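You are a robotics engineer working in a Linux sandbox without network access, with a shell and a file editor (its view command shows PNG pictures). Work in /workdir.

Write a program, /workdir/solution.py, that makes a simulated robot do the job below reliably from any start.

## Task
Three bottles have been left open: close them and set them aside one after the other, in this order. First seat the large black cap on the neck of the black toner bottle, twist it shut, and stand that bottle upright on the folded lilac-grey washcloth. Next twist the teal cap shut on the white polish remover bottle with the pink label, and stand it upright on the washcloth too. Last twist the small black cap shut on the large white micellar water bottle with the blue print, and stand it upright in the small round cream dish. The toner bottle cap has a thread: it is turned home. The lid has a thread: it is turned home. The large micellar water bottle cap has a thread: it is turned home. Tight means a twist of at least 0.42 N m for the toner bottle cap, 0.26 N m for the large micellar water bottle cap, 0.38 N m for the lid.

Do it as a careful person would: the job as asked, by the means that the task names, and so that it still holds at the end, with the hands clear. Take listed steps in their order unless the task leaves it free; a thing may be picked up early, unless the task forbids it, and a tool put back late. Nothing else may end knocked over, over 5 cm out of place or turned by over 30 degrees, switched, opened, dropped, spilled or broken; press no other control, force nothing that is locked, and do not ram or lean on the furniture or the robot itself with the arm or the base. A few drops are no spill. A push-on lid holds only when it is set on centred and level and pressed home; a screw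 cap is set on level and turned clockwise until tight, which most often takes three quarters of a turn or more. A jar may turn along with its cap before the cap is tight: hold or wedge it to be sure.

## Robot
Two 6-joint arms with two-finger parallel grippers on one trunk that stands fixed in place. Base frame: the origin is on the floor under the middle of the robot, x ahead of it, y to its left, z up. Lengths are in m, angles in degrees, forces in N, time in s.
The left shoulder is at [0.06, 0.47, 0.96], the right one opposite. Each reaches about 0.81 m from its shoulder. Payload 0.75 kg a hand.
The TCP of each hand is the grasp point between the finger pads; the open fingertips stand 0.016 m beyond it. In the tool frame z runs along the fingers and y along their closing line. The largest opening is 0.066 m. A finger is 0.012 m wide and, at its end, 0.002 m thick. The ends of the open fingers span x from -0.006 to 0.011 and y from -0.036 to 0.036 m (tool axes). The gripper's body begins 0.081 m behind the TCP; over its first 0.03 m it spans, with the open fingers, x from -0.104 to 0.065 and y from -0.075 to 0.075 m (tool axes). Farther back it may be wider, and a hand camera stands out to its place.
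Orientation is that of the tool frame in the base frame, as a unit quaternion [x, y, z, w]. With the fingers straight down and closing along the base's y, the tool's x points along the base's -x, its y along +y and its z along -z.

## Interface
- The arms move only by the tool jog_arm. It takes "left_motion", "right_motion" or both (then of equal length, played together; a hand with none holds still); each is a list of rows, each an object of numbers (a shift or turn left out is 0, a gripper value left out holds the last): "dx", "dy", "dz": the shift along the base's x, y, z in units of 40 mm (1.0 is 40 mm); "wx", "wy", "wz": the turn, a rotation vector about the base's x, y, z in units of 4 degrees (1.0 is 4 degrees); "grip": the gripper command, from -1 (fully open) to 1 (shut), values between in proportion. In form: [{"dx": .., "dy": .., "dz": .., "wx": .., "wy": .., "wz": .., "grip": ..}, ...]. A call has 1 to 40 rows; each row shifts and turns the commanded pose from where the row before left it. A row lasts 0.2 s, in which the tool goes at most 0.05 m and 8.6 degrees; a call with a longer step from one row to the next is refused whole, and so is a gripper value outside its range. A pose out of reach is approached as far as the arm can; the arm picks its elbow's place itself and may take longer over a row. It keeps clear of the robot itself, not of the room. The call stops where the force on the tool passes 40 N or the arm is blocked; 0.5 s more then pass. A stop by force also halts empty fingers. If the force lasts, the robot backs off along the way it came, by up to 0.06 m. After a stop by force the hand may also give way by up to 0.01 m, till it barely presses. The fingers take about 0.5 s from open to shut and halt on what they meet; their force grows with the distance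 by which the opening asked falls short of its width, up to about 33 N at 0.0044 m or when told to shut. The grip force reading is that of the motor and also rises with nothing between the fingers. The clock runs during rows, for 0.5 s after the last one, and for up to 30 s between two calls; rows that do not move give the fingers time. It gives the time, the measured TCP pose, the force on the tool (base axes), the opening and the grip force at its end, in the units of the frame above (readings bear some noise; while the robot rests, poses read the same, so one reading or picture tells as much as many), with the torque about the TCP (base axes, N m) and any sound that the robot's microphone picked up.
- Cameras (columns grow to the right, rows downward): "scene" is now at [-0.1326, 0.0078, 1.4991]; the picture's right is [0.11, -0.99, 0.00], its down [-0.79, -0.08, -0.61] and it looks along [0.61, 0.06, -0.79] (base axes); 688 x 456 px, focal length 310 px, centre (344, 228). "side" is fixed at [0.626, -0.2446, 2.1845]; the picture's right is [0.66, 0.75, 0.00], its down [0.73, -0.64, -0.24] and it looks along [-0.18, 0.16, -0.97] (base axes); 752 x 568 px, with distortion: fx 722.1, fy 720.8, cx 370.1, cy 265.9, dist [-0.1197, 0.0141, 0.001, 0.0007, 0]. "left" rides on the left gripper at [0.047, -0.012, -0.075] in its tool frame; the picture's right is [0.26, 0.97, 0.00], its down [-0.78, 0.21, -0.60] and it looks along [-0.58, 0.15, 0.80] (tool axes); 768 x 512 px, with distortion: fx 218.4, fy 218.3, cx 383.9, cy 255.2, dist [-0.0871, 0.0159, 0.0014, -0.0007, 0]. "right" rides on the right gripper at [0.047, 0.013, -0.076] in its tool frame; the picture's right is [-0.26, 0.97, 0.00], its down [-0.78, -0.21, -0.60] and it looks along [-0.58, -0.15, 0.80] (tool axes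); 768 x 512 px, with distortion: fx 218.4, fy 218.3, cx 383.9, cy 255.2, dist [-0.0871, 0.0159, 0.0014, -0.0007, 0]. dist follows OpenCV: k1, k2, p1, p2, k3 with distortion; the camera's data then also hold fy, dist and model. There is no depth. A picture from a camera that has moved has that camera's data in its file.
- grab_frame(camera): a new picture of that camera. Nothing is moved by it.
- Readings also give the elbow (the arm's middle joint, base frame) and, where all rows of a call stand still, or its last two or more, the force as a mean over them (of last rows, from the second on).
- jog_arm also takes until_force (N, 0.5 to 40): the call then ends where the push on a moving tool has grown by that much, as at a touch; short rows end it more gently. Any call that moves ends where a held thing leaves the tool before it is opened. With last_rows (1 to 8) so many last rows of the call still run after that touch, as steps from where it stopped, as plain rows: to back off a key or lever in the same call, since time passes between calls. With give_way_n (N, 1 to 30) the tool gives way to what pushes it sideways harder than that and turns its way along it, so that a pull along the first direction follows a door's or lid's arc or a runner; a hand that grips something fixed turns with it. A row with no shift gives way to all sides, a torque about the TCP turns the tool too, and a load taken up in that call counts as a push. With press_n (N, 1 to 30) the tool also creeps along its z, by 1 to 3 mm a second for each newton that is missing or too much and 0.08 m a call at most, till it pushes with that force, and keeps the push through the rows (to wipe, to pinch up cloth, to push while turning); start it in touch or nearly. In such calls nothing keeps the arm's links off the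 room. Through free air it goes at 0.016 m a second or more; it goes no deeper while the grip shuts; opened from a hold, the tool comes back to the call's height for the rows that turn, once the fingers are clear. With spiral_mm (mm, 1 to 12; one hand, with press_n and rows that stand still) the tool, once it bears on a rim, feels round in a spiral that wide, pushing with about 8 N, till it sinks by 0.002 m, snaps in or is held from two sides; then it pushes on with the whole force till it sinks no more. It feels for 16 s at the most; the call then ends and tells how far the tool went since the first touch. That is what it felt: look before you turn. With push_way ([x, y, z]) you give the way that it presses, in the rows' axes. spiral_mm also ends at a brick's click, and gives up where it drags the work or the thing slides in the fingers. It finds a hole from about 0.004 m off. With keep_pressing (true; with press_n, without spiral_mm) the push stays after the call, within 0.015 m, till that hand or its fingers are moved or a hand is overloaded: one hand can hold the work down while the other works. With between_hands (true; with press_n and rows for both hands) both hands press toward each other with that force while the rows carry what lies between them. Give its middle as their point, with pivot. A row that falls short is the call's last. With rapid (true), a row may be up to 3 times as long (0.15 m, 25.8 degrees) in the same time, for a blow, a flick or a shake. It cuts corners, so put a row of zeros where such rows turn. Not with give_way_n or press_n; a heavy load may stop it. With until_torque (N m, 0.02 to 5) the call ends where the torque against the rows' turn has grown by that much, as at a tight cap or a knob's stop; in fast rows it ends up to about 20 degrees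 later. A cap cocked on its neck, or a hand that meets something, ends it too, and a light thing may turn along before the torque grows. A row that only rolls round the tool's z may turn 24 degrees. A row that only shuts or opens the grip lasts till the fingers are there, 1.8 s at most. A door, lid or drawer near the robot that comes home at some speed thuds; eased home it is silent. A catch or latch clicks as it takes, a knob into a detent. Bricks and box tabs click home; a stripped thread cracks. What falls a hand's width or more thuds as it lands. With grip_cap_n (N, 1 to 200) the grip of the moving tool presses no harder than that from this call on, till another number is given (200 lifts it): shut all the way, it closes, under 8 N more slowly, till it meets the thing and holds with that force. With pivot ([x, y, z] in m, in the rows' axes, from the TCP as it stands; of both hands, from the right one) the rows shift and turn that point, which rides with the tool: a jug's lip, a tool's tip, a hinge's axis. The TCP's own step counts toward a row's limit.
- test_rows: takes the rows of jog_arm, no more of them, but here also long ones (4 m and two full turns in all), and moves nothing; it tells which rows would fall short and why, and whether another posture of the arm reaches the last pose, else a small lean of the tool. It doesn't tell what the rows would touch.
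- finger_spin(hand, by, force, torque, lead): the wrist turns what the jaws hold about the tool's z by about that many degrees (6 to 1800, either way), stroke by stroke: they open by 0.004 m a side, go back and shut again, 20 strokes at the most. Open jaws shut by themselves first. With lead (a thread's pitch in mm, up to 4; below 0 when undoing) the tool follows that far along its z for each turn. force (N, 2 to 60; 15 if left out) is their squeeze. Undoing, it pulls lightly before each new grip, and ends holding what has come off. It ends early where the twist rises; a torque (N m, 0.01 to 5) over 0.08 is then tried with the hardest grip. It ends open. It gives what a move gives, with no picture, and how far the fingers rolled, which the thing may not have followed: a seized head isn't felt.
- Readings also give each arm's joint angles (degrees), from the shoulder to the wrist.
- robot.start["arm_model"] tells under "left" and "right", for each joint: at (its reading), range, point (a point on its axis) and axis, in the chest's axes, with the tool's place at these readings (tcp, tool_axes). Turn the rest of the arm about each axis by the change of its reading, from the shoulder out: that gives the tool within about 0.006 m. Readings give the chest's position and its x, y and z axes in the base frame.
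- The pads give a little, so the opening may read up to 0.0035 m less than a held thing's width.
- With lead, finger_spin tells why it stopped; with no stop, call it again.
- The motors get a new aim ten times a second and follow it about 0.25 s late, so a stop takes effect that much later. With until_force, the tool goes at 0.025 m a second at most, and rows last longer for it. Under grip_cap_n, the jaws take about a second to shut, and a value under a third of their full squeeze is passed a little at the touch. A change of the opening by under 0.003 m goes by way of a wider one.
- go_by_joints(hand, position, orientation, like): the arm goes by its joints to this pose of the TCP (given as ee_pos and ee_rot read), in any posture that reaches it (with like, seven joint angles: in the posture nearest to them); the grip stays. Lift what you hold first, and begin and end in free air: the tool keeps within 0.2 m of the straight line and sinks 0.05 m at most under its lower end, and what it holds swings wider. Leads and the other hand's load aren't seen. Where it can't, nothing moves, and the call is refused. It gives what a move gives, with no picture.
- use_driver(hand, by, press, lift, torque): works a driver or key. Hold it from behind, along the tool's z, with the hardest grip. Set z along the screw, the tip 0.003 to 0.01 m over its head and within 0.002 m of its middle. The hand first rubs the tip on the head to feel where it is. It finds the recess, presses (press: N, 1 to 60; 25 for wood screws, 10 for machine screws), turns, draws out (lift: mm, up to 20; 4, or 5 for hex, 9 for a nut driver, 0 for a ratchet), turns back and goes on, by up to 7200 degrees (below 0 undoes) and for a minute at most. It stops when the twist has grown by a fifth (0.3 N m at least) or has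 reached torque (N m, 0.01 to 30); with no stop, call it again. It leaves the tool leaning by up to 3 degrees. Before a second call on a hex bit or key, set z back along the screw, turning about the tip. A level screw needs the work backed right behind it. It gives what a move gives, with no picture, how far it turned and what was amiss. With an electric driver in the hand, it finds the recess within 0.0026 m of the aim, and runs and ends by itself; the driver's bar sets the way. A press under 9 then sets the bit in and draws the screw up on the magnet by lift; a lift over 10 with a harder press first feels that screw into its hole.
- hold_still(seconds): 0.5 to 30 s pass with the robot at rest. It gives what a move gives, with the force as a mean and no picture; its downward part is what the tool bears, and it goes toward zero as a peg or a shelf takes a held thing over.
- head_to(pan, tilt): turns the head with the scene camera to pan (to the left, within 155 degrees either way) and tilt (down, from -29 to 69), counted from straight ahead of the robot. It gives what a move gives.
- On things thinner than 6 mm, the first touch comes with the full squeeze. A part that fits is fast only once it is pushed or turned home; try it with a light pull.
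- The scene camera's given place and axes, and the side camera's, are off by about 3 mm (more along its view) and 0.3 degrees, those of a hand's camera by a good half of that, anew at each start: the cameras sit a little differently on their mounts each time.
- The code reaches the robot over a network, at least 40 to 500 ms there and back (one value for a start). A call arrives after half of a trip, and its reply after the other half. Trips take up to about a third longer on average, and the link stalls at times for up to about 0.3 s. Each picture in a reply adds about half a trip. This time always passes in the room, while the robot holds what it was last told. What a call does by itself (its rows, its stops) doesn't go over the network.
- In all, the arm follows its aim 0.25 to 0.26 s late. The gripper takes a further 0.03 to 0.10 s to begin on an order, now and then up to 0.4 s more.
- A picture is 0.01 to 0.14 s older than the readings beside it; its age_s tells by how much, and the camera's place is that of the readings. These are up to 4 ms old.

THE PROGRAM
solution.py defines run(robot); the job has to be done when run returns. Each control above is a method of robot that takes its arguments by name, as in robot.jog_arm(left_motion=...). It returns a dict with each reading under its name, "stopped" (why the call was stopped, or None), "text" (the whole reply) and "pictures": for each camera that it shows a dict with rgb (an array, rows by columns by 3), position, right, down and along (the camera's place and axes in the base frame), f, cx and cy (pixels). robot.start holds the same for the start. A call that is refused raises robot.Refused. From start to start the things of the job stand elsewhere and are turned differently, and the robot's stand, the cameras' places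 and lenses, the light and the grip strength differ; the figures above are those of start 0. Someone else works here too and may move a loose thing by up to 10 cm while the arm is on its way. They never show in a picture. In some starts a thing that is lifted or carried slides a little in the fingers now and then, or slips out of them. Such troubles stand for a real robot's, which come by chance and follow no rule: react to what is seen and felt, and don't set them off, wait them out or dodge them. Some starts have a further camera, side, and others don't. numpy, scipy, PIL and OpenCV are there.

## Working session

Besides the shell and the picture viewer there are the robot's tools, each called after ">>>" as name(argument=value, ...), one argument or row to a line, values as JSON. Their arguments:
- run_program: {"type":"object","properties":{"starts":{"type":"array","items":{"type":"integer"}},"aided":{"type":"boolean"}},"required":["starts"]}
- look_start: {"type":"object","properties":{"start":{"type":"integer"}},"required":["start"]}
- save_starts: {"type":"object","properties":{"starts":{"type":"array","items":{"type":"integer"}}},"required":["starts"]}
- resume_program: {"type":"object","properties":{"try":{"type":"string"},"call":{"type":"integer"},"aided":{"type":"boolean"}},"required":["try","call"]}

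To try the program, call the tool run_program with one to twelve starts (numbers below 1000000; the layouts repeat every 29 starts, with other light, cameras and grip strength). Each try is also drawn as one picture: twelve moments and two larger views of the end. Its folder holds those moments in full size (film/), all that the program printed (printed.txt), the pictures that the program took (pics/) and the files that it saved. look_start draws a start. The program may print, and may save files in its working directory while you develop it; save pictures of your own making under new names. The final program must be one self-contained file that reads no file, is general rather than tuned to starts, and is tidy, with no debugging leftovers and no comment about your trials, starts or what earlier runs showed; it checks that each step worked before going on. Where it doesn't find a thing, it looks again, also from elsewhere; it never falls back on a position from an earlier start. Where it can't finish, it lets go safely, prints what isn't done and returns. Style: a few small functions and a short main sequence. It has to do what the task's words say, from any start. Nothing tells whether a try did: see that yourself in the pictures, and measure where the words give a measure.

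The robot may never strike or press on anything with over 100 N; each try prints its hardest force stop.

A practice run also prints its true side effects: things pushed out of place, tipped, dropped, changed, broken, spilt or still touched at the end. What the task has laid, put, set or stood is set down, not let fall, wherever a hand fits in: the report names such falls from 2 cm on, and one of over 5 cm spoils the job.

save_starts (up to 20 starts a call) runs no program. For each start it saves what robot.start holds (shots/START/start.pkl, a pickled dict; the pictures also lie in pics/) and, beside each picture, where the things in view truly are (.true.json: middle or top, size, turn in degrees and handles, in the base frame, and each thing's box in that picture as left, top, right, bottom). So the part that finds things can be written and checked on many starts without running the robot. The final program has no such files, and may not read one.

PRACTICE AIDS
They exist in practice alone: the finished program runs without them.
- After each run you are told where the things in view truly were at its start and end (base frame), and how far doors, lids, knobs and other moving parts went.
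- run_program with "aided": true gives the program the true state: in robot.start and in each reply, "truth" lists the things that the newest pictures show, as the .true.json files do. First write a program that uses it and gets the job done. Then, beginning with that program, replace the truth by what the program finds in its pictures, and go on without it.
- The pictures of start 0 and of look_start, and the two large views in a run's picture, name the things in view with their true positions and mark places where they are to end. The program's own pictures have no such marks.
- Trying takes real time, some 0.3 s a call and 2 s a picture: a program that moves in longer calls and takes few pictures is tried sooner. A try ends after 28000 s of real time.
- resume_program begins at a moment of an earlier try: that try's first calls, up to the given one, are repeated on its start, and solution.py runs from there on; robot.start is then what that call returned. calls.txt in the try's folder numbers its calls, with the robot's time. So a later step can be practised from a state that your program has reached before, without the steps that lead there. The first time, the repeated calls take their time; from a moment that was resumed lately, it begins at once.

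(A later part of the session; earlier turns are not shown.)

```bash
cd /workdir && cat src/70_steps.py dev/debug.py; cat s.sh l.sh sub.py m.py
```

```text
def get_ready(world):
    """Clear the head's view, turn the left hand sideways, and find the counter."""
    world.robot.head_to(pan=-5, tilt=50)
    world.right.park()
    if not world.left.lean:
        world.left.move([0.33, 0.4, 1.1], roll=0, step=0.04)
        world.left.turn_sideways(PARKED["left"])
    view = world.picture("scene")
    world.counter = Counter(view)
    world.find([view], PLAIN_TO_SEE)


def survey(world):
    """Look over the counter, and search afresh for each thing that is not where it was."""
    views = [world.picture("scene")]
    seen = world.update(views[0])
    for viewpoints in VIEWPOINTS:
        for *place, roll in viewpoints:
            world.right.move(world.counter.corner + world.counter.axes @ [*place, 0.25], 0, roll * DEG, step=0.04)
            views.append(world.picture("right"))
            seen |= world.update(views[-1])
        world.known = [thing for thing in world.known if thing in seen]
        world.find(views, 0)
        seen |= set(world.known)
        if not world.missing():
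            return
    raise Trouble("not found: " + ", ".join(thing.name for thing in world.missing()))


def destination(world, spot):
    """Where a bottle is to stand: in the dish, or at a spot along the washcloth."""
    if spot == "dish":
        world.confirm(world.things[spot], "scene", "right")
        return world.things[spot].at(DISH_FLOOR)
    middle, lengthways = find_cloth(world.picture("scene"), world.counter)
    return middle + spot * lengthways


def take(world, arm, thing, lean=SIDE_LEAN, roll=0):
    """Bring the open hand to the thing, watching it on the way, and grip it."""
    arm.busy_with = thing
    for stage in range(len(arm.way_in(thing)) - 1):
        arm.move(arm.way_in(thing)[stage], lean, roll)
        world.confirm(thing, arm.side, "right", "scene")
    arm.settle(arm.way_in(thing)[-2])
    world.confirm(thing, arm.side, "right", "scene")
    arm.settle(arm.way_in(thing)[-1])
    arm.grip(2 * thing.radius + 0.006, 2 * thing.radius, 0)
    arm.check_grip()
    arm.relax()


def pick_up(world, thing):
    """Grip the thing from above with the right hand."""
    take(world, world.right, thing, *top_grip(world.right, thing, world.besides(thing))[1:])
    world.attach(world.right, thing)


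def let_go(arm):
    """Open the hand and draw it back."""
    arm.relax()
    arm.grip(arm.opening + 0.005, arm.opening + 0.011, FULL_OPENING)
    for point in arm.way_out(arm.tcp):
        arm.move(point)
    arm.busy_with = None


def carry(world, arm, goal):
    """Carry the held thing to just above goal."""
    thing = arm.busy_with
    roll = top_grip(arm, thing.moved(goal), world.known, arm.lean)[2] if arm is world.right else 0
    for point, rolled in zip(route(world, arm, goal, roll), np.linspace(arm.roll, roll, 3)):
        arm.move(point, roll=rolled, step=0.012)
        arm.check_grip()


def set_down(world, arm, place):
    """Lower the held thing on to a place until it bears there, and let go."""
    thing = arm.busy_with
    world.inspect(thing, "right" if arm is world.right else "scene")
    tcp = arm.tcp + place - thing.foot
    arm.settle([*tcp[:2], arm.tcp[2]])
    arm.settle(tcp + 0.008 * Z)
    arm.press()
    arm.check_grip()
    world.carried()
    world.note(thing, [*thing.foot[:2], place[2]])
    let_go(arm)


def bring(world, thing, place):
    """Move a thing with the right hand, unless it stands at the place already."""
    if length(place - thing.foot) > 0:
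        pick_up(world, thing)
        carry(world, world.right, place)
        set_down(world, world.right, place)
        world.confirm(thing, "right", "scene")


def fetch_cap(world, bottle, cap):
    """Pick up the cap and hold it high beside the neck, where the camera sees both."""
    right = world.right
    pick_up(world, cap)
    right.move([*right.tcp[:2], TRAVEL_HEIGHT])
    beside = bottle.foot - 0.03 * right.outward(bottle.foot)
    right.move([*beside[:2], TRAVEL_HEIGHT], roll=-ROLL_LIMIT)
    right.check_grip()
    world.confirm(bottle, "right", "scene")


def seat(world, bottle, cap):
    """Set the cap on the neck of the held bottle."""
    right = world.right
    world.note(bottle, bottle.foot, [0.002, 0.002, 0.0005, DEG, DEG])
    right.move([*right.tcp[:2], bottle.at(bottle.mouth + cap.grip_height + 0.022)[2]])
    world.confirm(bottle, "right", "left")
    for gap in (0.012, 0.004):
        if not world.inspect(cap, "right") or cap.axis[2] < np.cos(6 * DEG):
            raise Trouble(f"the {cap.name} has slipped")
        right.settle(right.tcp + bottle.at(bottle.mouth + gap) - cap.foot)
    for spiral in (0, 4, 6):
        if spiral:
            right.press(spiral_mm=spiral)
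        right.press()
        world.inspect(cap, "right")
        if cap.foot[2] < bottle.at(bottle.mouth - 0.006)[2]:
            return
    raise Trouble(f"the {cap.name} did not go over the neck")


def tighten(arm, cap, twist):
    """Turn the cap clockwise until it takes the twist. If it jams early or never takes it, turn it off again."""
    first, reached = arm.roll, 0
    arm.spin(ROLL_LIMIT - first, press_n=LIGHT_PUSH, until_torque=0.15)
    if arm.roll - first > np.pi:
        for _ in range(min(12, int((ROLL_LIMIT - arm.roll) / (4 * DEG)))):
            arm.spin(4 * DEG)
            reached = max(reached, arm.twist - WRIST_FRICTION)
            if reached > twist + TWIST_MARGIN:
                break
    if reached < twist:
        arm.spin(first - arm.roll)
        raise Trouble(f"the {cap.name} did not screw home")


def close(world, bottle, cap, twist):
    """Close the bottle. The left hand keeps hold of it."""
    bring(world, cap, pick_place(world, cap))
    bring(world, bottle, work_place(world, bottle, cap))
    fetch_cap(world, bottle, cap)
    take(world, world.left, bottle)
    seat(world, bottle, cap)
    tighten(world.right, cap, twist)
    world.join(bottle, cap)
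    let_go(world.right)


def stand(world, bottle, spot):
    """Stand the closed bottle at its spot."""
    left = world.left
    if not left.busy_with:
        bring(world, bottle, work_place(world, bottle))
    world.right.park()
    if not left.busy_with:
        take(world, left, bottle)
    place = world.places[spot]
    world.attach(left, bottle)
    carry(world, left, place)
    if length(destination(world, spot) - place) > 0.02:
        raise Trouble(f"the place for the {bottle.name} has moved")
    set_down(world, left, world.places[spot] if spot != "dish" else world.things[spot].at(DISH_FLOOR))


def free_hands(world):
    """Set down whatever the hands hold, and park them."""
    for arm in (world.left, world.right):
        thing = arm.busy_with
        if thing in world.riding and arm.holds():
            place = free_place(world, arm)
            carry(world, arm, place)
            set_down(world, arm, place)
        elif thing:
            world.forget(thing)
            let_go(arm)
        arm.park()


def unfinished(world):
    """The steps of the job whose bottle does not stand closed at its spot."""
    world.places = {spot: destination(world, spot) for *_, spot in JOB}
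    return [step for step in JOB if not world.things[step[0]].closed or length(world.things[step[0]].foot - world.places[step[3]]) > 0.03]


def run(robot):
    world, steps = World(robot), JOB
    for _ in range(ROUNDS):
        try:
            if not world.counter:
                get_ready(world)
            free_hands(world)
            survey(world)
            steps = unfinished(world)
            if not steps:
                break
            bottle, cap, twist, spot = steps[0]
            if cap in world.things:
                close(world, world.things[bottle], world.things[cap], twist)
            stand(world, world.things[bottle], spot)
        except (Trouble, robot.Refused) as trouble:
            print("Trouble:", trouble)
    free_hands(world)
    for bottle, *_ in steps:
        print("Not done:", bottle)




# ---- development only ----
import pickle, functools, traceback
np.set_printoptions(precision=4, suppress=True, linewidth=220)
TRUE_NAME={"toner bottle":"toner bottle","polish remover bottle":"polish remover bottle","micellar water bottle":"large micellar water bottle","dish":"trinket dish","large black cap":"toner bottle cap","teal cap":"lid","small black cap":"large micellar water bottle cap"}
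VIEWS=[]; TRUTH={}; LOG=[]; NCALL=[0]; LOGF=open('log.txt','w',buffering=1)
def say(*a): print(*a,file=LOGF)
def mm(v): return (np.asarray(v)*1e3).round(1)
class Spy:
    def __init__(s,robot): s.r=robot; s.start=robot.start; s.Refused=robot.Refused; s.take(robot.start)
    def take(s,r):
        for t in r.get('truth',[]):
            o=TRUTH.get(t['name']); TRUTH[t['name']]=dict(t,n=NCALL[0])
            if 'left_ee_pos' in r: s.hands=[np.array(r[h+'_ee_pos']) for h in ('left','right')]
            if o and 'centre' in t and length(np.subtract(t['centre'],o['centre']))>0.005 and min(length(h-t['centre']) for h in s.hands)>0.1: say(f'#{NCALL[0]} MOVED',t['name'],o['centre'],f"(#{o['n']})",t['centre'],t.get('tilt'))
    def __getattr__(s,name):
        def call(**k):
            r=getattr(s.r,name)(**k); NCALL[0]+=1; s.take(r)
            if name=='grab_frame': return r
            h=k.get('hand') or ('left' if 'left_motion' in k else 'right')
            opts=' '.join(f"{a[0].upper()}{len(b)}{'g' if 'grip' in b[0] else ''}" if 'motion' in a else f'{a}={b}' for a,b in k.items() if a not in('hand','position','orientation','like'))
            extra=[l for l in r['text'].split('\n') if l.split(':')[0] not in s.start and 'joints allow' not in l and 'mean force' not in l and 'stops so far' not in l]
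            say(f"#{NCALL[0]} {r['t']:.0f}s {name if name!='jog_arm' else ''}{opts} p",r[h+'_ee_pos'],'F',r[h+'_ft_force'],'T',r[h+'_torque'],'o',r[h+'_opening'],r[h+'_finger_force'],'q',r[h+'_joint angles'][4:],*extra,*(['STOP',r['stopped']] if r['stopped'] else []))
            return r
        return call
def error_of(t):
    T=TRUTH.get(TRUE_NAME[t.name])
    if not T: return ''
    return f"err{mm(t.at(T['size'][2]/2)-T['centre'])} yaw {T['yaw']:.0f} tilt {T['tilt']} z{T['foot_top_z']}"+('' if T['n']>=NCALL[0] else f" (at #{T['n']})")
def draw(view,things,tag=''):
    im=(view.image*(.75+.25*view.free[...,None])).astype(np.uint8); im=cv2.resize(im,None,fx=2,fy=2,interpolation=cv2.INTER_CUBIC)
    for t in things:
        for u in view.contour(t,things)[1]:
            cv2.circle(im,tuple(np.round((u*2+.5)*16).astype(int).tolist()),8,(0,255,0),-1,cv2.LINE_AA,4)
    cv2.imwrite(f'fit_{NCALL[0]:03d}_{view.camera}{tag}.jpg',im[:,:,::-1],[1,80])
_update=World.update
def update(self,view,*a,**k):
    arm=self.arms.get(view.camera); p0=arm.tcp if arm else view.eye; R0=view.axes
    r=_update(self,view,*a,**k); self.last_view=view; m=self.matches
    say(f'#{NCALL[0]} LOOK',view.camera,'shift',mm((arm.tcp if arm else view.eye)-p0),Rotation.from_matrix(view.axes@R0.T).as_rotvec(degrees=True).round(1),' '.join(f'{t.name[:3]}={v:.2f}' for t,v in m.items()),*(((arm.joint_error/DEG).round(1),mm(arm.mount_error)) if arm else ()))
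    draw(view,self.known+self.carried())
    VIEWS.append(dict(n=NCALL[0],cam=view.camera,eye=view.eye,axes=view.axes,focal=view.focal,centre=view.centre,dist=view.dist,img=cv2.imencode('.png',view.image.astype(np.uint8),[16,1])[1],free=cv2.imencode('.png',view.free)[1],known=copy.deepcopy(self.known),carried=copy.deepcopy(self.carried()),truth=dict(TRUTH),tcp={k:(a.tcp,a.axes,a.opening) for k,a in self.arms.items()}))
    return r
World.update=update
_inspect=World.inspect
def inspect(self,thing,*a):
    ok=_inspect(self,thing,*a); arm,f,ax=self.riding[thing]; o=self.known+self.carried()
    say('  HELD',thing.name,ok,f'{self.last_view.match(thing,o):.2f}',mm(f),ax.round(3),'foot',thing.foot,error_of(thing)); draw(self.last_view,o)
    return ok
World.inspect=inspect
_follow=Arm.follow
def follow(self,path,touching=False):
    q0=self.angles.copy(); c0=self.command.copy(); _follow(self,path)
    LOG.append((NCALL[0],self.side,q0,c0,np.array(path),self.angles.copy(),touching,self.opening))
    say('     miss',mm(self.tcp-chain(self.side,path[-1]+self.joint_error)[0]),((self.angles-path[-1])/DEG).round(2))
Arm.follow=follow
_search=search
def search(views,counter,thing,others):
    r=_search(views,counter,thing,others); say('  SEARCH',thing.name,len(views),round(r[0],3),r[1],error_of(thing.moved(r[1])))
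    if len(views)>1: pickle.dump(([{k:(v.astype(np.uint8) if k=='image' else v) for k,v in w.__dict__.items() if k!='directions'} for w in views],counter.__dict__),open(f'views_{NCALL[0]:03d}.pkl','wb'))
    return r
def traced(f):
    @functools.wraps(f)
    def g(*a,**k):
        ts=[x for x in a if isinstance(x,Thing)] or [x.busy_with for x in a if isinstance(x,Arm) and x.busy_with]
        say(f'>> {f.__name__} #{NCALL[0]}',*[t.name for t in ts])
        try: r=f(*a,**k)
        except Trouble as e: say(f'!! {f.__name__} #{NCALL[0]}',e); raise
        say(f'<< {f.__name__} #{NCALL[0]}','' if r is None else str(r).replace('\n',''),*[f'| {t.name[:3]} {t.foot} {error_of(t)}' for t in ts])
        return r
    return g
for _n in 'survey take let_go set_down carry bring fetch_cap seat tighten stand work_place route find_cloth free_hands close pick_place free_place'.split():
    if _n in globals(): globals()[_n]=traced(globals()[_n])
_run=run
def run(robot):
    try: _run(Spy(robot))
    except Exception: say(traceback.format_exc()); print('CRASH',traceback.format_exc()[-150:])
    pickle.dump([dict(v,known=[t.__dict__ for t in v['known']],carried=[t.__dict__ for t in v['carried']]) for v in VIEWS],open('looks.pkl','wb'))
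    pickle.dump(LOG,open('moves.pkl','wb'))
# summary of a run's log: s.sh RUN [from-call]
for f in /workdir/runs/$1*/log.txt; do echo == $f; awk -v n=${2:-0} '{if(match($0,/#[0-9]+/)){c=substr($0,RSTART+1,RLENGTH-1)+0; if(c>=n) on=1}} on' $f | grep -v '^#[0-9]* [0-9]*s.*\]$\|miss\|^>>\|LOOK\|<< let_go\|<< bring\|<< route\|<< carry\|<< fetch\|^ *File\|^ *[~^]' | sed 's/  */ /g' | cut -c1-200; done
# l.sh RUN from to
awk -v a=$2 -v b=$3 '{if(match($0,/^#[0-9]+/)) c=substr($0,2,RLENGTH-1)+0} c>=a&&c<=b' /workdir/runs/$1*/log.txt | sed 's/  */ /g; s/\[ /[/g; s/, / /g' | awk '/^ miss/{sub(/\] \[.*/,"]"); printf "%s",$0; next}{printf "\n%s",$0}' | cut -c1-${4:-170}; echo
def sub(p,*pairs):
    import glob
    p=glob.glob(f'/workdir/src/{p}*')[0] if '/' not in p else '/workdir/'+p
    s=open(p).read()
    for a,b in pairs:
        assert s.count(a)==1,(p,s.count(a),a); s=s.replace(a,b)
    open(p,'w').write(s)
import sys,glob,cv2,numpy as np
# m.py run cols scale crop(x0,y0,x1,y1 fractions or -) patterns...
run=sorted(glob.glob(f'/workdir/runs/{sys.argv[1]}*'))[0]; n=int(sys.argv[2]); W=int(sys.argv[3])
c=[0,0,1,1] if sys.argv[4]=='-' else list(map(float,sys.argv[4].split(',')))
ims=[]
for p in sys.argv[5:]:
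    for f in sorted(glob.glob(f'{run}/{p}')):
        im=cv2.imread(f); h,w=im.shape[:2]; im=im[int(c[1]*h):int(c[3]*h),int(c[0]*w):int(c[2]*w)]
        H=int(W*(c[3]-c[1])/(c[2]-c[0])*2/3); im=cv2.resize(im,(W,H),interpolation=cv2.INTER_AREA if im.shape[1]>W else cv2.INTER_CUBIC)
        cv2.putText(im,f.split('/')[-1][:-4],(4,14),0,.5,(0,255,255),1); ims.append(im)
while len(ims)%n: ims.append(ims[0]*0)
cv2.imwrite('/workdir/v.png',np.vstack([np.hstack(ims[i:i+n]) for i in range(0,len(ims),n)]))
```

```bash
cd /workdir && ls runs; ls runs/017*; ls runs/017*/ | head -50; du -sh runs; df -h . | tail -1
```

```text
003_start0
004_start0
004_start1
004_start9
005_start0
006_start0
007_start0
008_start0
009_start0
010_start0
011_start0
012_start0
013_start0
014_start0
014_start1
014_start2
014_start3
014_start4
014_start5
015_start1
016_start5
017_start2
017_start3
017_start4
017_start6
018_start4
019_start4
runs/017_start2:
calls.txt
film
film.png
fit_008_scene.jpg
fit_010_right.jpg
fit_012_right.jpg
fit_014_right.jpg
fit_017_scene.jpg
fit_019_right.jpg
fit_021_right.jpg
fit_025_right.jpg
fit_032_right.jpg
fit_034_left.jpg
fit_036_left.jpg
fit_038_left.jpg
fit_042_left.jpg
fit_048_right.jpg
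fit_049_right.jpg
fit_052_right.jpg
fit_056_right.jpg
fit_071_scene.jpg
fit_085_scene.jpg
fit_087_right.jpg
fit_089_right.jpg
fit_091_right.jpg
fit_094_scene.jpg
fit_096_right.jpg
fit_098_right.jpg
fit_101_right.jpg
fit_109_right.jpg
fit_119_right.jpg
fit_121_right.jpg
fit_123_right.jpg
fit_129_right.jpg
fit_135_right.jpg
fit_137_left.jpg
fit_139_left.jpg
fit_141_left.jpg
fit_145_left.jpg
fit_153_right.jpg
fit_154_right.jpg
fit_160_right.jpg
fit_164_right.jpg
fit_167_right.jpg
fit_181_scene.jpg
fit_196_scene.jpg
fit_198_right.jpg
fit_200_right.jpg
fit_202_right.jpg
fit_205_scene.jpg
fit_207_right.jpg
fit_209_right.jpg
fit_210_right.jpg
fit_219_right.jpg
fit_228_right.jpg
fit_230_right.jpg
fit_232_right.jpg
fit_235_right.jpg
fit_244_right.jpg
fit_246_left.jpg
fit_248_left.jpg
fit_250_left.jpg
fit_253_left.jpg
fit_262_right.jpg
fit_263_right.jpg
fit_266_right.jpg
fit_270_right.jpg
fit_273_right.jpg
log.txt
looks.pkl
moves.pkl
pics
printed.txt
solution.py
views_014.pkl

runs/017_start3:
calls.txt
film
film.png
fit_008_scene.jpg
fit_010_right.jpg
fit_012_right.jpg
fit_014_right.jpg
fit_017_scene.jpg
fit_019_right.jpg
fit_021_right.jpg
fit_025_right.jpg
fit_033_right.jpg
fit_045_right.jpg
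fit_056_scene.jpg
fit_058_right.jpg
fit_060_right.jpg
fit_062_right.jpg
fit_064_right.jpg
fit_066_right.jpg
fit_068_right.jpg
fit_071_scene.jpg
fit_073_right.jpg
fit_075_right.jpg
fit_077_right.jpg
fit_079_right.jpg
fit_081_right.jpg
fit_083_right.jpg
fit_086_scene.jpg
fit_088_right.jpg
fit_090_right.jpg
fit_092_right.jpg
fit_094_right.jpg
fit_096_right.jpg
fit_098_right.jpg
fit_101_scene.jpg
fit_103_right.jpg
fit_105_right.jpg
fit_107_right.jpg
fit_109_right.jpg
fit_111_right.jpg
fit_113_right.jpg
fit_116_scene.jpg
fit_118_right.jpg
fit_120_right.jpg
fit_122_right.jpg
fit_124_right.jpg
fit_126_right.jpg
fit_128_right.jpg
fit_131_scene.jpg
fit_133_right.jpg
fit_135_right.jpg
fit_137_right.jpg
fit_139_right.jpg
fit_141_right.jpg
fit_143_right.jpg
log.txt
looks.pkl
moves.pkl
pics
printed.txt
solution.py
views_014.pkl
views_062.pkl
views_068.pkl
views_077.pkl
views_083.pkl
views_092.pkl
views_098.pkl
views_107.pkl
views_113.pkl
views_122.pkl
views_128.pkl
views_137.pkl
views_143.pkl

runs/017_start4:
calls.txt
film
film.png
fit_008_scene.jpg
fit_010_right.jpg
fit_012_right.jpg
fit_014_right.jpg
fit_017_scene.jpg
fit_019_right.jpg
fit_021_right.jpg
fit_027_right.jpg
fit_036_right.jpg
fit_046_right.jpg
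fit_048_right.jpg
fit_050_right.jpg
fit_053_right.jpg
fit_061_right.jpg
fit_063_left.jpg
fit_065_left.jpg
fit_067_left.jpg
fit_073_left.jpg
fit_082_right.jpg
fit_083_right.jpg
fit_089_right.jpg
fit_096_right.jpg
fit_112_scene.jpg
fit_130_scene.jpg
fit_132_right.jpg
fit_134_right.jpg
fit_136_right.jpg
fit_140_scene.jpg
fit_142_right.jpg
fit_144_right.jpg
fit_146_right.jpg
fit_150_scene.jpg
fit_152_right.jpg
fit_154_right.jpg
fit_156_right.jpg
fit_160_scene.jpg
fit_162_right.jpg
fit_164_right.jpg
fit_166_right.jpg
fit_170_scene.jpg
fit_172_right.jpg
fit_174_right.jpg
fit_176_right.jpg
fit_180_scene.jpg
fit_182_right.jpg
fit_184_right.jpg
fit_186_right.jpg
fit_190_scene.jpg
fit_192_right.jpg
fit_194_right.jpg
fit_196_right.jpg
log.txt
looks.pkl
moves.pkl
pics
printed.txt
solution.py
views_014.pkl

runs/017_start6:
calls.txt
film
film.png
fit_008_scene.jpg
fit_010_right.jpg
fit_012_right.jpg
fit_014_right.jpg
fit_017_scene.jpg
fit_019_right.jpg
fit_021_right.jpg
fit_022_right.jpg
fit_030_right.jpg
fit_032_left.jpg
fit_034_left.jpg
fit_036_left.jpg
fit_042_left.jpg
fit_048_right.jpg
fit_049_right.jpg
fit_059_right.jpg
fit_066_right.jpg
fit_078_scene.jpg
fit_080_right.jpg
fit_082_right.jpg
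fit_084_right.jpg
fit_086_right.jpg
fit_088_right.jpg
fit_090_right.jpg
fit_093_scene.jpg
fit_095_right.jpg
fit_097_right.jpg
fit_099_right.jpg
fit_101_right.jpg
fit_103_right.jpg
fit_105_right.jpg
fit_108_scene.jpg
fit_110_right.jpg
fit_112_right.jpg
fit_114_right.jpg
fit_116_right.jpg
fit_118_right.jpg
fit_120_right.jpg
fit_123_scene.jpg
fit_125_right.jpg
fit_127_right.jpg
fit_129_right.jpg
fit_131_right.jpg
fit_133_right.jpg
fit_135_right.jpg
fit_138_scene.jpg
fit_140_right.jpg
fit_142_right.jpg
fit_144_right.jpg
fit_146_right.jpg
fit_148_right.jpg
fit_150_right.jpg
fit_153_scene.jpg
fit_155_right.jpg
fit_157_right.jpg
fit_159_right.jpg
fit_161_right.jpg
fit_163_right.jpg
fit_165_right.jpg
log.txt
looks.pkl
moves.pkl
pics
printed.txt
solution.py
views_014.pkl
views_084.pkl
views_090.pkl
views_099.pkl
views_105.pkl
views_114.pkl
views_120.pkl
views_129.pkl
views_135.pkl
views_144.pkl
views_150.pkl
views_159.pkl
views_165.pkl
runs/017_start2/:
calls.txt
film
film.png
fit_008_scene.jpg
fit_010_right.jpg
fit_012_right.jpg
fit_014_right.jpg
fit_017_scene.jpg
fit_019_right.jpg
fit_021_right.jpg
fit_025_right.jpg
fit_032_right.jpg
fit_034_left.jpg
fit_036_left.jpg
fit_038_left.jpg
fit_042_left.jpg
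fit_048_right.jpg
fit_049_right.jpg
fit_052_right.jpg
fit_056_right.jpg
fit_071_scene.jpg
fit_085_scene.jpg
fit_087_right.jpg
fit_089_right.jpg
fit_091_right.jpg
fit_094_scene.jpg
fit_096_right.jpg
fit_098_right.jpg
fit_101_right.jpg
fit_109_right.jpg
fit_119_right.jpg
fit_121_right.jpg
fit_123_right.jpg
fit_129_right.jpg
fit_135_right.jpg
fit_137_left.jpg
fit_139_left.jpg
fit_141_left.jpg
fit_145_left.jpg
fit_153_right.jpg
fit_154_right.jpg
fit_160_right.jpg
fit_164_right.jpg
fit_167_right.jpg
fit_181_scene.jpg
fit_196_scene.jpg
fit_198_right.jpg
fit_200_right.jpg
fit_202_right.jpg
1.2G	runs
/dev/vda        252G  3.3G   78G   4% /
```

View /workdir/start0/pics/000_scene.png

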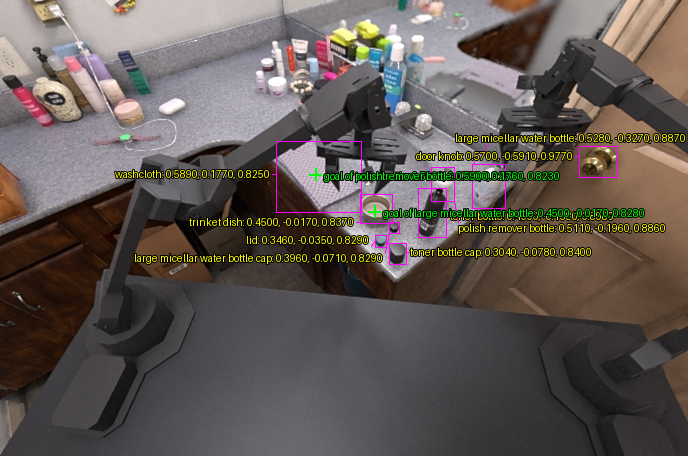

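```bash
cd /workdir && sh l.sh 017_start4 72 130 200; cat runs/019_start4/printed.txt | head -40; cat runs/019_start4/solution.py | tail -40
```

```text
#72 109s L1 p [0.3008 -0.1073 0.9085] F [4.0 -12.1 -9.7] T [-0.25 -0.04 0.08] o 0.066 0.0 q [-0.3 -33.4 -1.5] miss [-1.1 -0.9 0.9]
#73 LOOK left shift [0.3 0.2 0.2] [-0. 0. 0.1] ton=0.82 sma=0.84 mic=0.76 pol=0.77 [-0.5 -0.4 0.6 -0.1 -2.9 -1.5] [-0.5 -1.5 -2.5]
#74 112s L8 p [0.3249 -0.1611 0.9087] F [-7.7 16.4 4.4] T [-0.31 -0.11 0.04] o 0.066 0.0 q [-1.1 -24.4 -0.8] miss [0.1 0.6 1.5]
#75 113s L1 p [0.3271 -0.1611 0.9059] F [-5.1 14.5 5.3] T [0.35 0.09 -0.07] o 0.066 0.2 q [0.2 -24.5 -1.7] miss [2.5 0.6 -1.3]
#76 114s L1 p [0.3241 -0.1623 0.9059] F [6.1 -14.6 -8.0] T [-0.16 0.01 0.04] o 0.066 0.2 q [0.4 -24.6 -2.1] miss [-0.5 -0.6 -1.3]
#77 114s L1 p [0.3233 -0.1624 0.906] F [6.0 -17.6 -6.8] T [0.32 0.17 0.07] o 0.066 0.0 q [-0.2 -24.7 -1.2] miss [-1.4 -0.7 -1.2]
#78 115s L1 p [0.3246 -0.1619 0.9062] F [2.6 -11.5 -7.9] T [-0.21 -0.03 0.03] o 0.066 0.0 q [-0.5 -24.7 -0.9] miss [-0.1 -0.2 -1. ]
#79 117s L4g p [0.3257 -0.1609 0.9067] F [6.5 -12.8 -2.8] T [-0.32 -0.15 -0.07] o 0.0418 33.1 q [0.4 -24.9 -1.9]
#80 118s L2 p [0.3254 -0.161 0.9067] F [0.5 -3.5 0.0] T [-0.28 -0.12 0.07] o 0.0418 33.2 q [0.2 -24.8 -1.9] miss [-0.3 -0.1 -0. ]
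<< take #80 | ton [0.3193 -0.1642 0.82 ] err[1.2 -2.2 0. ] yaw 54 tilt 0 z[0.82 0.976]
>> seat #80 toner bottle large black cap
#81 119s R1 p [0.2974 -0.1885 1.0364] F [0.9 2.5 6.7] T [-0.34 0.17 0.02] o 0.0384 32.9 q [-0.5 85.0 -168.2] miss [-0.5 -2.1 5.9]
#82 LOOK right shift [-0.1 -0. 0.1] [0. 0. 0.] tea=0.56 sma=0.93 ton=0.70 [-0.8 -0.1 -0.2 0.4 0.5 0.6] [0.5 0. 0. ]
#83 LOOK right shift [-0.1 -0.1 0.2] [-0. 0. 0.] tea=0.82 sma=0.90 ton=0.75 [-0.8 -0.1 -0.3 0.4 0.6 0.6] [0.5 0. 0. ]
 HELD large black cap True 0.76 [1.1 -1.5 36.4] [-0.009 -0.01 -1. ] foot [0.2996 -0.1896 1.0018] err[1.2 -0.7 -0.2] yaw -22 tilt 1 z[1.002 1.042]
#84 122s R5 p [0.316 -0.1619 1.0189] F [-8.9 -11.8 -5.0] T [-0.44 0.22 0.03] o 0.0384 33.5 q [-0.4 84.4 -168.2] miss [-1.5 -1. -3.5]
#85 122s R1 p [0.3183 -0.1586 1.0226] F [-11.0 -12.8 -7.7] T [0.31 -0.38 0.05] o 0.0384 32.6 q [-0.4 84.8 -168.1] miss [0.8 2.3 0.2]
#86 123s R1 p [0.3193 -0.1598 1.024] F [9.5 13.4 2.8] T [0.02 -0.15 0.0] o 0.0384 33.3 q [-0.3 84.8 -168.1] miss [1.8 1.1 1.6]
#87 124s R1 p [0.3178 -0.1616 1.0236] F [13.2 13.9 5.2] T [-0.1 0.09 0.02] o 0.0384 32.5 q [-0.3 84.8 -168.1] miss [0.3 -0.7 1.2]
#88 125s R1 p [0.3171 -0.1613 1.0218] F [0.6 1.4 5.3] T [-0.09 0.14 0.01] o 0.0384 32.7 q [-0.6 84.5 -168.2] miss [-0.4 -0.4 -0.6]
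#89 LOOK right shift [0.1 -0.1 0.1] [0. -0. 0.1] dis=0.93 sma=0.84 mic=0.78 pol=0.79 ton=0.69 [-0.8 -0.1 -0.2 0.4 0.6 0.5] [0.5 0. 0. ]
 HELD large black cap True 0.83 [1. -1.9 36.9] [-0.007 -0.008 -1. ] foot [0.3193 -0.1628 0.9869] err[2. -0.7 -0.1] yaw -22 tilt 0 z[0.987 1.028]
#90 126s R1 p [0.3184 -0.1602 1.0137] F [1.3 2.5 7.8] T [-0.31 0.28 0.0] o 0.0384 32.8 q [-0.6 83.5 -168.2] miss [0.7 0.6 -1. ]
#91 127s R1 p [0.318 -0.1614 1.0131] F [10.7 14.0 2.1] T [-0.17 -0.02 0.0] o 0.0384 33.4 q [-0.3 83.2 -168.2] miss [0.3 -0.6 -1.6]
#92 128s R1 p [0.3176 -0.1619 1.0139] F [1.6 1.1 -8.8] T [0.41 -0.2 0.0] o 0.0384 33.3 q [-0.3 83.3 -168.2] miss [-0.1 -1.1 -0.8]
#93 129s R1 p [0.3175 -0.1608 1.0129] F [-9.4 -11.9 -5.7] T [0.21 -0.08 -0.02] o 0.0384 33.2 q [-0.3 83.4 -168.3] miss [-0.2 0. -1.8]
#94 130s R1 p [0.3176 -0.1601 1.016] F [-0.5 0.0 -9.2] T [0.26 -0.33 -0.01] o 0.0384 33.1 q [-0.3 83.7 -168.3] miss [-0.1 0.7 1.3]
#95 133s R12 press_n=4 push_way=[0 0 -1] p [0.3182 -0.1602 0.9993] F [10.3 11.0 10.2] T [-0.6 0.4 0.02] o 0.0384 33.3 q [-0.5 79.4 -168.3]
#96 LOOK right shift [-0. -0.3 -0.3] [-0.1 0. -0. ] dis=0.95 sma=0.90 mic=0.80 pol=0.74 ton=0.57 [-0.8 -0.1 -0.2 0.4 0.6 0.5] [0.5 0. 0. ]
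 HELD large black cap True 0.78 [0.6 -1.9 36.4] [0.006 -0.01 -1. ] foot [0.3205 -0.1617 0.9646] err[1.2 -0.7 -1.4] yaw -22 tilt 1 z[0.965 1.006]
<< seat #96 | ton [0.3195 -0.1635 0.8199] err[1.7 -1.9 -0.1] yaw 55 tilt 1 z[0.82 0.977] | lar [0.3205 -0.1617 0.9646] err[1.2 -0.7 -1.4] yaw -22 tilt 1 z[0.965 1.006]
>> tighten #96 large black cap
#97 144s R40 press_n=4 until_torque=0.15 p [0.32 -0.1623 0.9956] F [-0.6 0.7 2.0] T [-0.25 0.07 -0.41] o 0.0384 32.5 q [-1.0 76.6 83.1] stopped in row 31 (right hand): the torque grew by the amount as
#98 146s R1 p [0.3199 -0.1622 0.9957] F [-1.3 -1.2 -1.6] T [0.21 -0.22 0.48] o 0.0384 32.3 q [-1.2 76.6 83.5]
#99 146s R1 p [0.3196 -0.1623 0.9957] F [-3.6 -5.9 -4.8] T [0.37 -0.25 0.6] o 0.0384 33.1 q [-1.4 76.7 87.1]
#100 147s R1 p [0.3193 -0.1625 0.9957] F [-3.1 -7.0 -5.9] T [0.43 -0.26 0.65] o 0.0384 33.1 q [-1.6 76.8 90.7]
<< tighten #100 | lar [0.3205 -0.1617 0.9646] err[1.2 1.3 1.6] yaw 79 tilt 2 z[0.962 1.004]
>> let_go #100 large black cap
#101 148s R2 p [0.3193 -0.1624 0.9959] F [-2.8 -2.8 -12.9] T [0.4 -0.06 -0.38] o 0.0384 32.6 q [-1.7 76.8 90.4] miss [0. 0.1 0.2]
#102 150s R4g p [0.3206 -0.1622 0.9984] F [-0.3 -3.0 -7.8] T [0.4 -0.22 -0.04] o 0.066 0.1 q [-2.0 77.0 89.1]
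#103 151s R2 p [0.322 -0.1614 1.0486] F [-2.6 -3.0 -9.2] T [0.22 -0.29 -0.04] o 0.066 0.1 q [-0.7 87.5 88.1] miss [1.2 0.6 10.3]
<< let_go #103 | lar [0.3205 -0.1617 0.9646] err[0.2 1.3 1.6] yaw 80 tilt 2 z[0.962 1.004]
<< close #103 | ton [0.3195 -0.1635 0.8199] err[0.7 -2.9 -1.1] yaw 55 tilt 2 z[0.82 0.978] | lar [0.3205 -0.1617 0.9646] err[0.2 1.3 1.6] yaw 80 tilt 2 z[0.962 1.004]
>> stand #103 toner bottle
#104 154s R13 p [0.2501 -0.3466 1.1122] F [8.6 7.2 7.2] T [0.17 -0.4 -0.06] o 0.066 0.1 q [0.6 99.0 -0.8] miss [-0.4 0.8 13.6]
>> carry #104 toner bottle
>> route #104 toner bottle
<< route #104 [[0.3199 -0.1634 0.9496] [0.3875 -0.1563 0.9496] [0.6132 0.1867 0.9496]] | ton [0.3195 -0.1635 0.8199] err[0.7 -2.9 -1.1] yaw 55 tilt 2 z[0.82 0.978]
#105 156s L3 p [0.3262 -0.159 0.9297] F [1.7 -6.2 -8.2] T [0.11 0.04 -0.03] o 0.0413 33.2 q [0.2 -20.8 -1.9] miss [0.8 1.9 -9.3]
#106 158s L6 p [0.3923 -0.153 0.9388] F [-11.2 17.5 1.7] T [-0.32 -0.1 0.03] o 0.0413 33.0 q [1.3 -16.8 -3.1] miss [-0.4 0.3 -0.1]
#107 MOVED washcloth [0.554 0.141 0.825] (#106) [0.583 0.311 0.176] None
#107 166s L35 p [0.6192 0.191 0.9404] F [-14.1 6.4 2.1] T [-0.13 -0.33 -0.08] o 0.0398 32.9 q [-0.9 -28.7 -0.6] miss [3.2 -0.5 1.2]
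<< carry #107 | ton [0.3195 -0.1635 0.8199] err[-289.3 -353.9 -9.1] yaw 97 tilt 3 z[0.828 0.987]
#108 MOVED washcloth [0.583 0.311 0.176] (#107) [0.585 0.31 0.016] None
>> find_cloth #108
!! find_cloth #108 the washcloth was not found
!! stand #108 the washcloth was not found
>> free_hands #108
>> free_place #108 toner bottle
<< free_place #108 [0.5405 0.1107 0.82 ] | ton [0.6153 0.1853 0.8532] err[5.7 -5.7 24.2] yaw 97 tilt 3 z[0.828 0.987]
>> carry #108 toner bottle
>> route #108 toner bottle
<< route #108 [[0.6164 0.1862 0.9496] [0.579 0.1488 0.9496] [0.5416 0.1115 0.9496]] | ton [0.6153 0.1853 0.8532] err[5.7 -5.7 24.2] yaw 97 tilt 3 z[0.828 0.987]
#109 169s L1 p [0.6212 0.1929 0.9394] F [-4.2 4.3 3.3] T [0.2 0.29 -0.09] o 0.0398 32.9 q [1.0 -29.3 -2.3] miss [2.1 2.2 0.3]
#110 170s L5 p [0.5823 0.1528 0.935] F [15.3 -7.5 -11.4] T [-0.01 0.08 0.02] o 0.0398 32.6 q [0.3 -32.0 -1.8] miss [0.2 -0.3 -4.1]
#111 172s L5 p [0.5463 0.1139 0.9442] F [13.0 -9.7 -10.5] T [0.13 0.28 0.06] o 0.0398 33.0 q [-0.9 -32.3 -0.9] miss [1.1 -1.6 5. ]
<< carry #111 | ton [0.6153 0.1853 0.8532] err[78.7 72.3 20.2] yaw 87 tilt 4 z[0.832 0.991]
>> set_down #111 toner bottle
#112 LOOK scene shift [0.1 0.1 0. ] [0. 0. -0.] dis=0.60 tea=0.79 sma=0.90 mic=0.55 pol=0.70
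 HELD toner bottle True 0.76 [110.5 -1. 18.4] [-0.968 -0.027 -0.248] foot [0.542 0.1092 0.8426] err[-1.6 -2.5 8.2] yaw 87 tilt 4 z[0.832 0.991]
#113 174s L1 p [0.5443 0.1148 0.9472] F [14.1 -8.5 -11.2] T [-0.15 -0.3 -0.08] o 0.0398 32.9 q [-0.4 -31.6 -1.2] miss [-0.4 -0.5 3. ]
#114 174s L1 p [0.5432 0.1155 0.946] F [3.5 -3.3 2.8] T [0.19 0.31 0.04] o 0.0398 32.9 q [0.1 -31.8 -1.6] miss [-1.4 0.2 1.8]
#115 175s L1 p [0.5433 0.1166 0.9444] F [-10.2 7.1 2.1] T [-0.11 -0.04 0.07] o 0.0398 32.5 q [0.7 -31.4 -2.2] miss [-1.2 1.3 0.1]
#116 176s L1 p [0.5438 0.1154 0.9439] F [-11.5 7.3 2.2] T [-0.03 0.01 0.04] o 0.0398 32.2 q [0.4 -31.4 -2.0] miss [-0.8 0.1 -0.3]
#117 177s L2 p [0.5449 0.115 0.9322] F [1.5 -2.4 5.4] T [0.22 0.35 0.05] o 0.0398 32.7 q [0.2 -34.2 -1.8] miss [0.2 -0.3 2.6]
#118 178s L1 p [0.5453 0.1155 0.9321] F [-1.5 0.2 3.4] T [-0.12 -0.13 0.06] o 0.0398 33.0 q [-0.5 -34.3 -1.1] miss [0.6 0.2 2.5]
#119 179s L1 p [0.5455 0.1155 0.932] F [-2.2 3.7 5.5] T [0.06 -0.03 -0.12] o 0.0398 33.0 q [-0.4 -34.3 -1.1] miss [0.8 0.2 2.4]
#120 180s L1 p [0.5455 0.1153 0.932] F [-1.9 2.9 6.2] T [-0.16 -0.3 -0.1] o 0.0398 33.2 q [-0.1 -34.2 -1.5] miss [0.8 -0. 2.4]
#121 180s L1 p [0.5454 0.1149 0.9319] F [-0.2 0.8 4.5] T [-0.27 -0.45 -0.06] o 0.0398 33.0 q [0.4 -33.6 -2.1] miss [0.8 -0.4 2.3]
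#122 184s L12 press_n=4 push_way=[0 0 -1] p [0.5453 0.1147 0.9319] F [1.1 0.8 9.4] T [0.18 0.13 -0.06] o 0.0398 33.2 q [0.5 -33.5 -2.1]
>> let_go #122 toner bottle
#123 185s L2 p [0.5453 0.1148 0.9318] F [6.9 -4.8 2.5] T [0.13 0.21 -0.08] o 0.0398 32.8 q [0.6 -33.5 -2.2] miss [0. 0.1 -0.1]
#124 187s L4g p [0.5454 0.1147 0.9323] F [-0.5 -0.8 2.0] T [0.17 0.36 0.06] o 0.0658 0.0 q [0.6 -33.7 -2.2]
#125 189s L4 p [0.4949 0.1524 0.9238] F [9.9 -8.1 -7.2] T [0.18 0.32 0.1] o 0.0658 0.1 q [0.3 -40.2 -2.1] miss [-2.1 2.3 -8.7]
#126 190s L1 p [0.495 0.1515 0.9208] F [-9.6 5.2 5.3] T [0.15 0.26 0.05] o 0.0658 0.0 q [0.0 -41.6 -1.4] miss [-2.1 1.4 -3.9]
#127 191s L4 p [0.4333 0.1987 0.926] F [9.5 -4.8 -8.5] T [0.22 0.28 -0.08] o 0.0658 0.1 q [0.0 -51.0 -1.6] miss [1.3 1. 1.1]
<< let_go #127 | ton [0.5407 0.111 0.82 ] err[1.7 -1. -0. ] yaw 88 tilt 0 z[0.82 0.976]
<< set_down #127 | ton [0.5407 0.111 0.82 ] err[1.7 -1. -0. ] yaw 88 tilt 0 z[0.82 0.976]
#128 193s L8 p [0.4962 0.4729 1.0173] F [0.6 -0.8 -9.7] T [-0.05 -0.24 0.04] o 0.0658 0.1 q [-0.9 -30.6 -0.6] miss [-4.9 -1. 6.3]
#129 194s R1 p [0.2481 -0.3482 1.0956] F [1.2 0.3 7.7] T [-0.1 0.45 0.07] o 0.066 0.0 q [-0.1 97.8 -0.4] miss [-2.3 -0.7 -3. ]
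<< free_hands #129 
>> survey #129
#130 LOOK scene shift [0. 0.1 0.1] [-0. 0. -0.] dis=0.61 tea=0.80 sma=0.90 mic=0.52 pol=0.68 ton=0.81

start 154.1 [0.3265, -0.16, 0.9069] 0.0415 33.0 [-8.  0. -8.] 2 [0.82, 0.978]
0 155.2 [0.3264, -0.1599, 0.9069] 0.0415 32.1 [-7. -0. -8.] 2 [0.82, 0.977]
1 156.0 [0.3261, -0.1593, 0.9067] 0.0415 33.0 [-8. -1. -9.] 2 [0.82, 0.977]
2 156.9 [0.3257, -0.1587, 0.9071] 0.0415 32.3 [-8. -0. -8.] 2 [0.82, 0.978]
3 158.3 [0.326, -0.1587, 0.9195] 0.0406 33.3 [ -8.   1. -21.] 0 [0.82, 0.976]
4 159.1 [0.3256, -0.1585, 0.9196] 0.0406 33.3 [ -9.   2. -22.] 1 [0.82, 0.977]
5 159.9 [0.3253, -0.1583, 0.9256] 0.0406 33.3 [ -8.   1. -22.] 1 [0.826, 0.983]
6 160.8 [0.3262, -0.1586, 0.9335] 0.0406 32.7 [ -8.   2. -21.] 1 [0.833, 0.99]
7 161.6 [0.3261, -0.1593, 0.9418] 0.0406 32.9 [ -8.   1. -22.] 1 [0.842, 0.999]
8 162.4 [0.3265, -0.1596, 0.9473] 0.0406 32.9 [ -9.   2. -21.] 1 [0.847, 1.004]
9 163.3 [0.3269, -0.1598, 0.9563] 0.0406 32.8 [ -8.   2. -21.] 1 [0.856, 1.013]
0 164.5 [0.3268, -0.16, 0.9577] 0.0406 32.8 [ -8.   2. -22.] 1 [0.857, 1.014]
1 165.7 [0.327, -0.1602, 0.9584] 0.0406 32.6 [ -8.   1. -21.] 1 [0.858, 1.015]
2 167.0 [0.3269, -0.1603, 0.9593] 0.0406 33.3 [ -8.   1. -21.] 1 [0.859, 1.016]
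3 168.2 [0.3268, -0.1606, 0.9601] 0.0406 33.1 [ -8.   2. -21.] 1 [0.86, 1.017]
import numpy as np
def run(robot):
    robot.grab_frame(camera='scene')
    def show(r,tag):
        T={t['name']:t for t in r.get('truth',[])}
        t=T['toner bottle']
        print(tag,round(r['t'],1),r['left_ee_pos'],r['left_opening'],r['left_finger_force'],np.round((np.array(t['centre'])-r['left_ee_pos'])*1000),t['tilt'],t['foot_top_z'],*[l for l in r['text'].split('\n') if l.split(':')[0] not in robot.start and 'allow' not in l and 'mean' not in l])
    show(robot.start,'start')
    for i in range(10):
        show(robot.jog_arm(left_motion=[dict(dz=0.008/0.04)]),i)
    for i in range(4):
        show(robot.jog_arm(left_motion=[{}]*3),i)
```

```bash
cd /workdir && python3 m.py 017_start2 2 760 - 'fit_042_left*' 'fit_056_right*' 'fit_071_scene*' 'fit_181_scene*'
```

```text
(no output)
```

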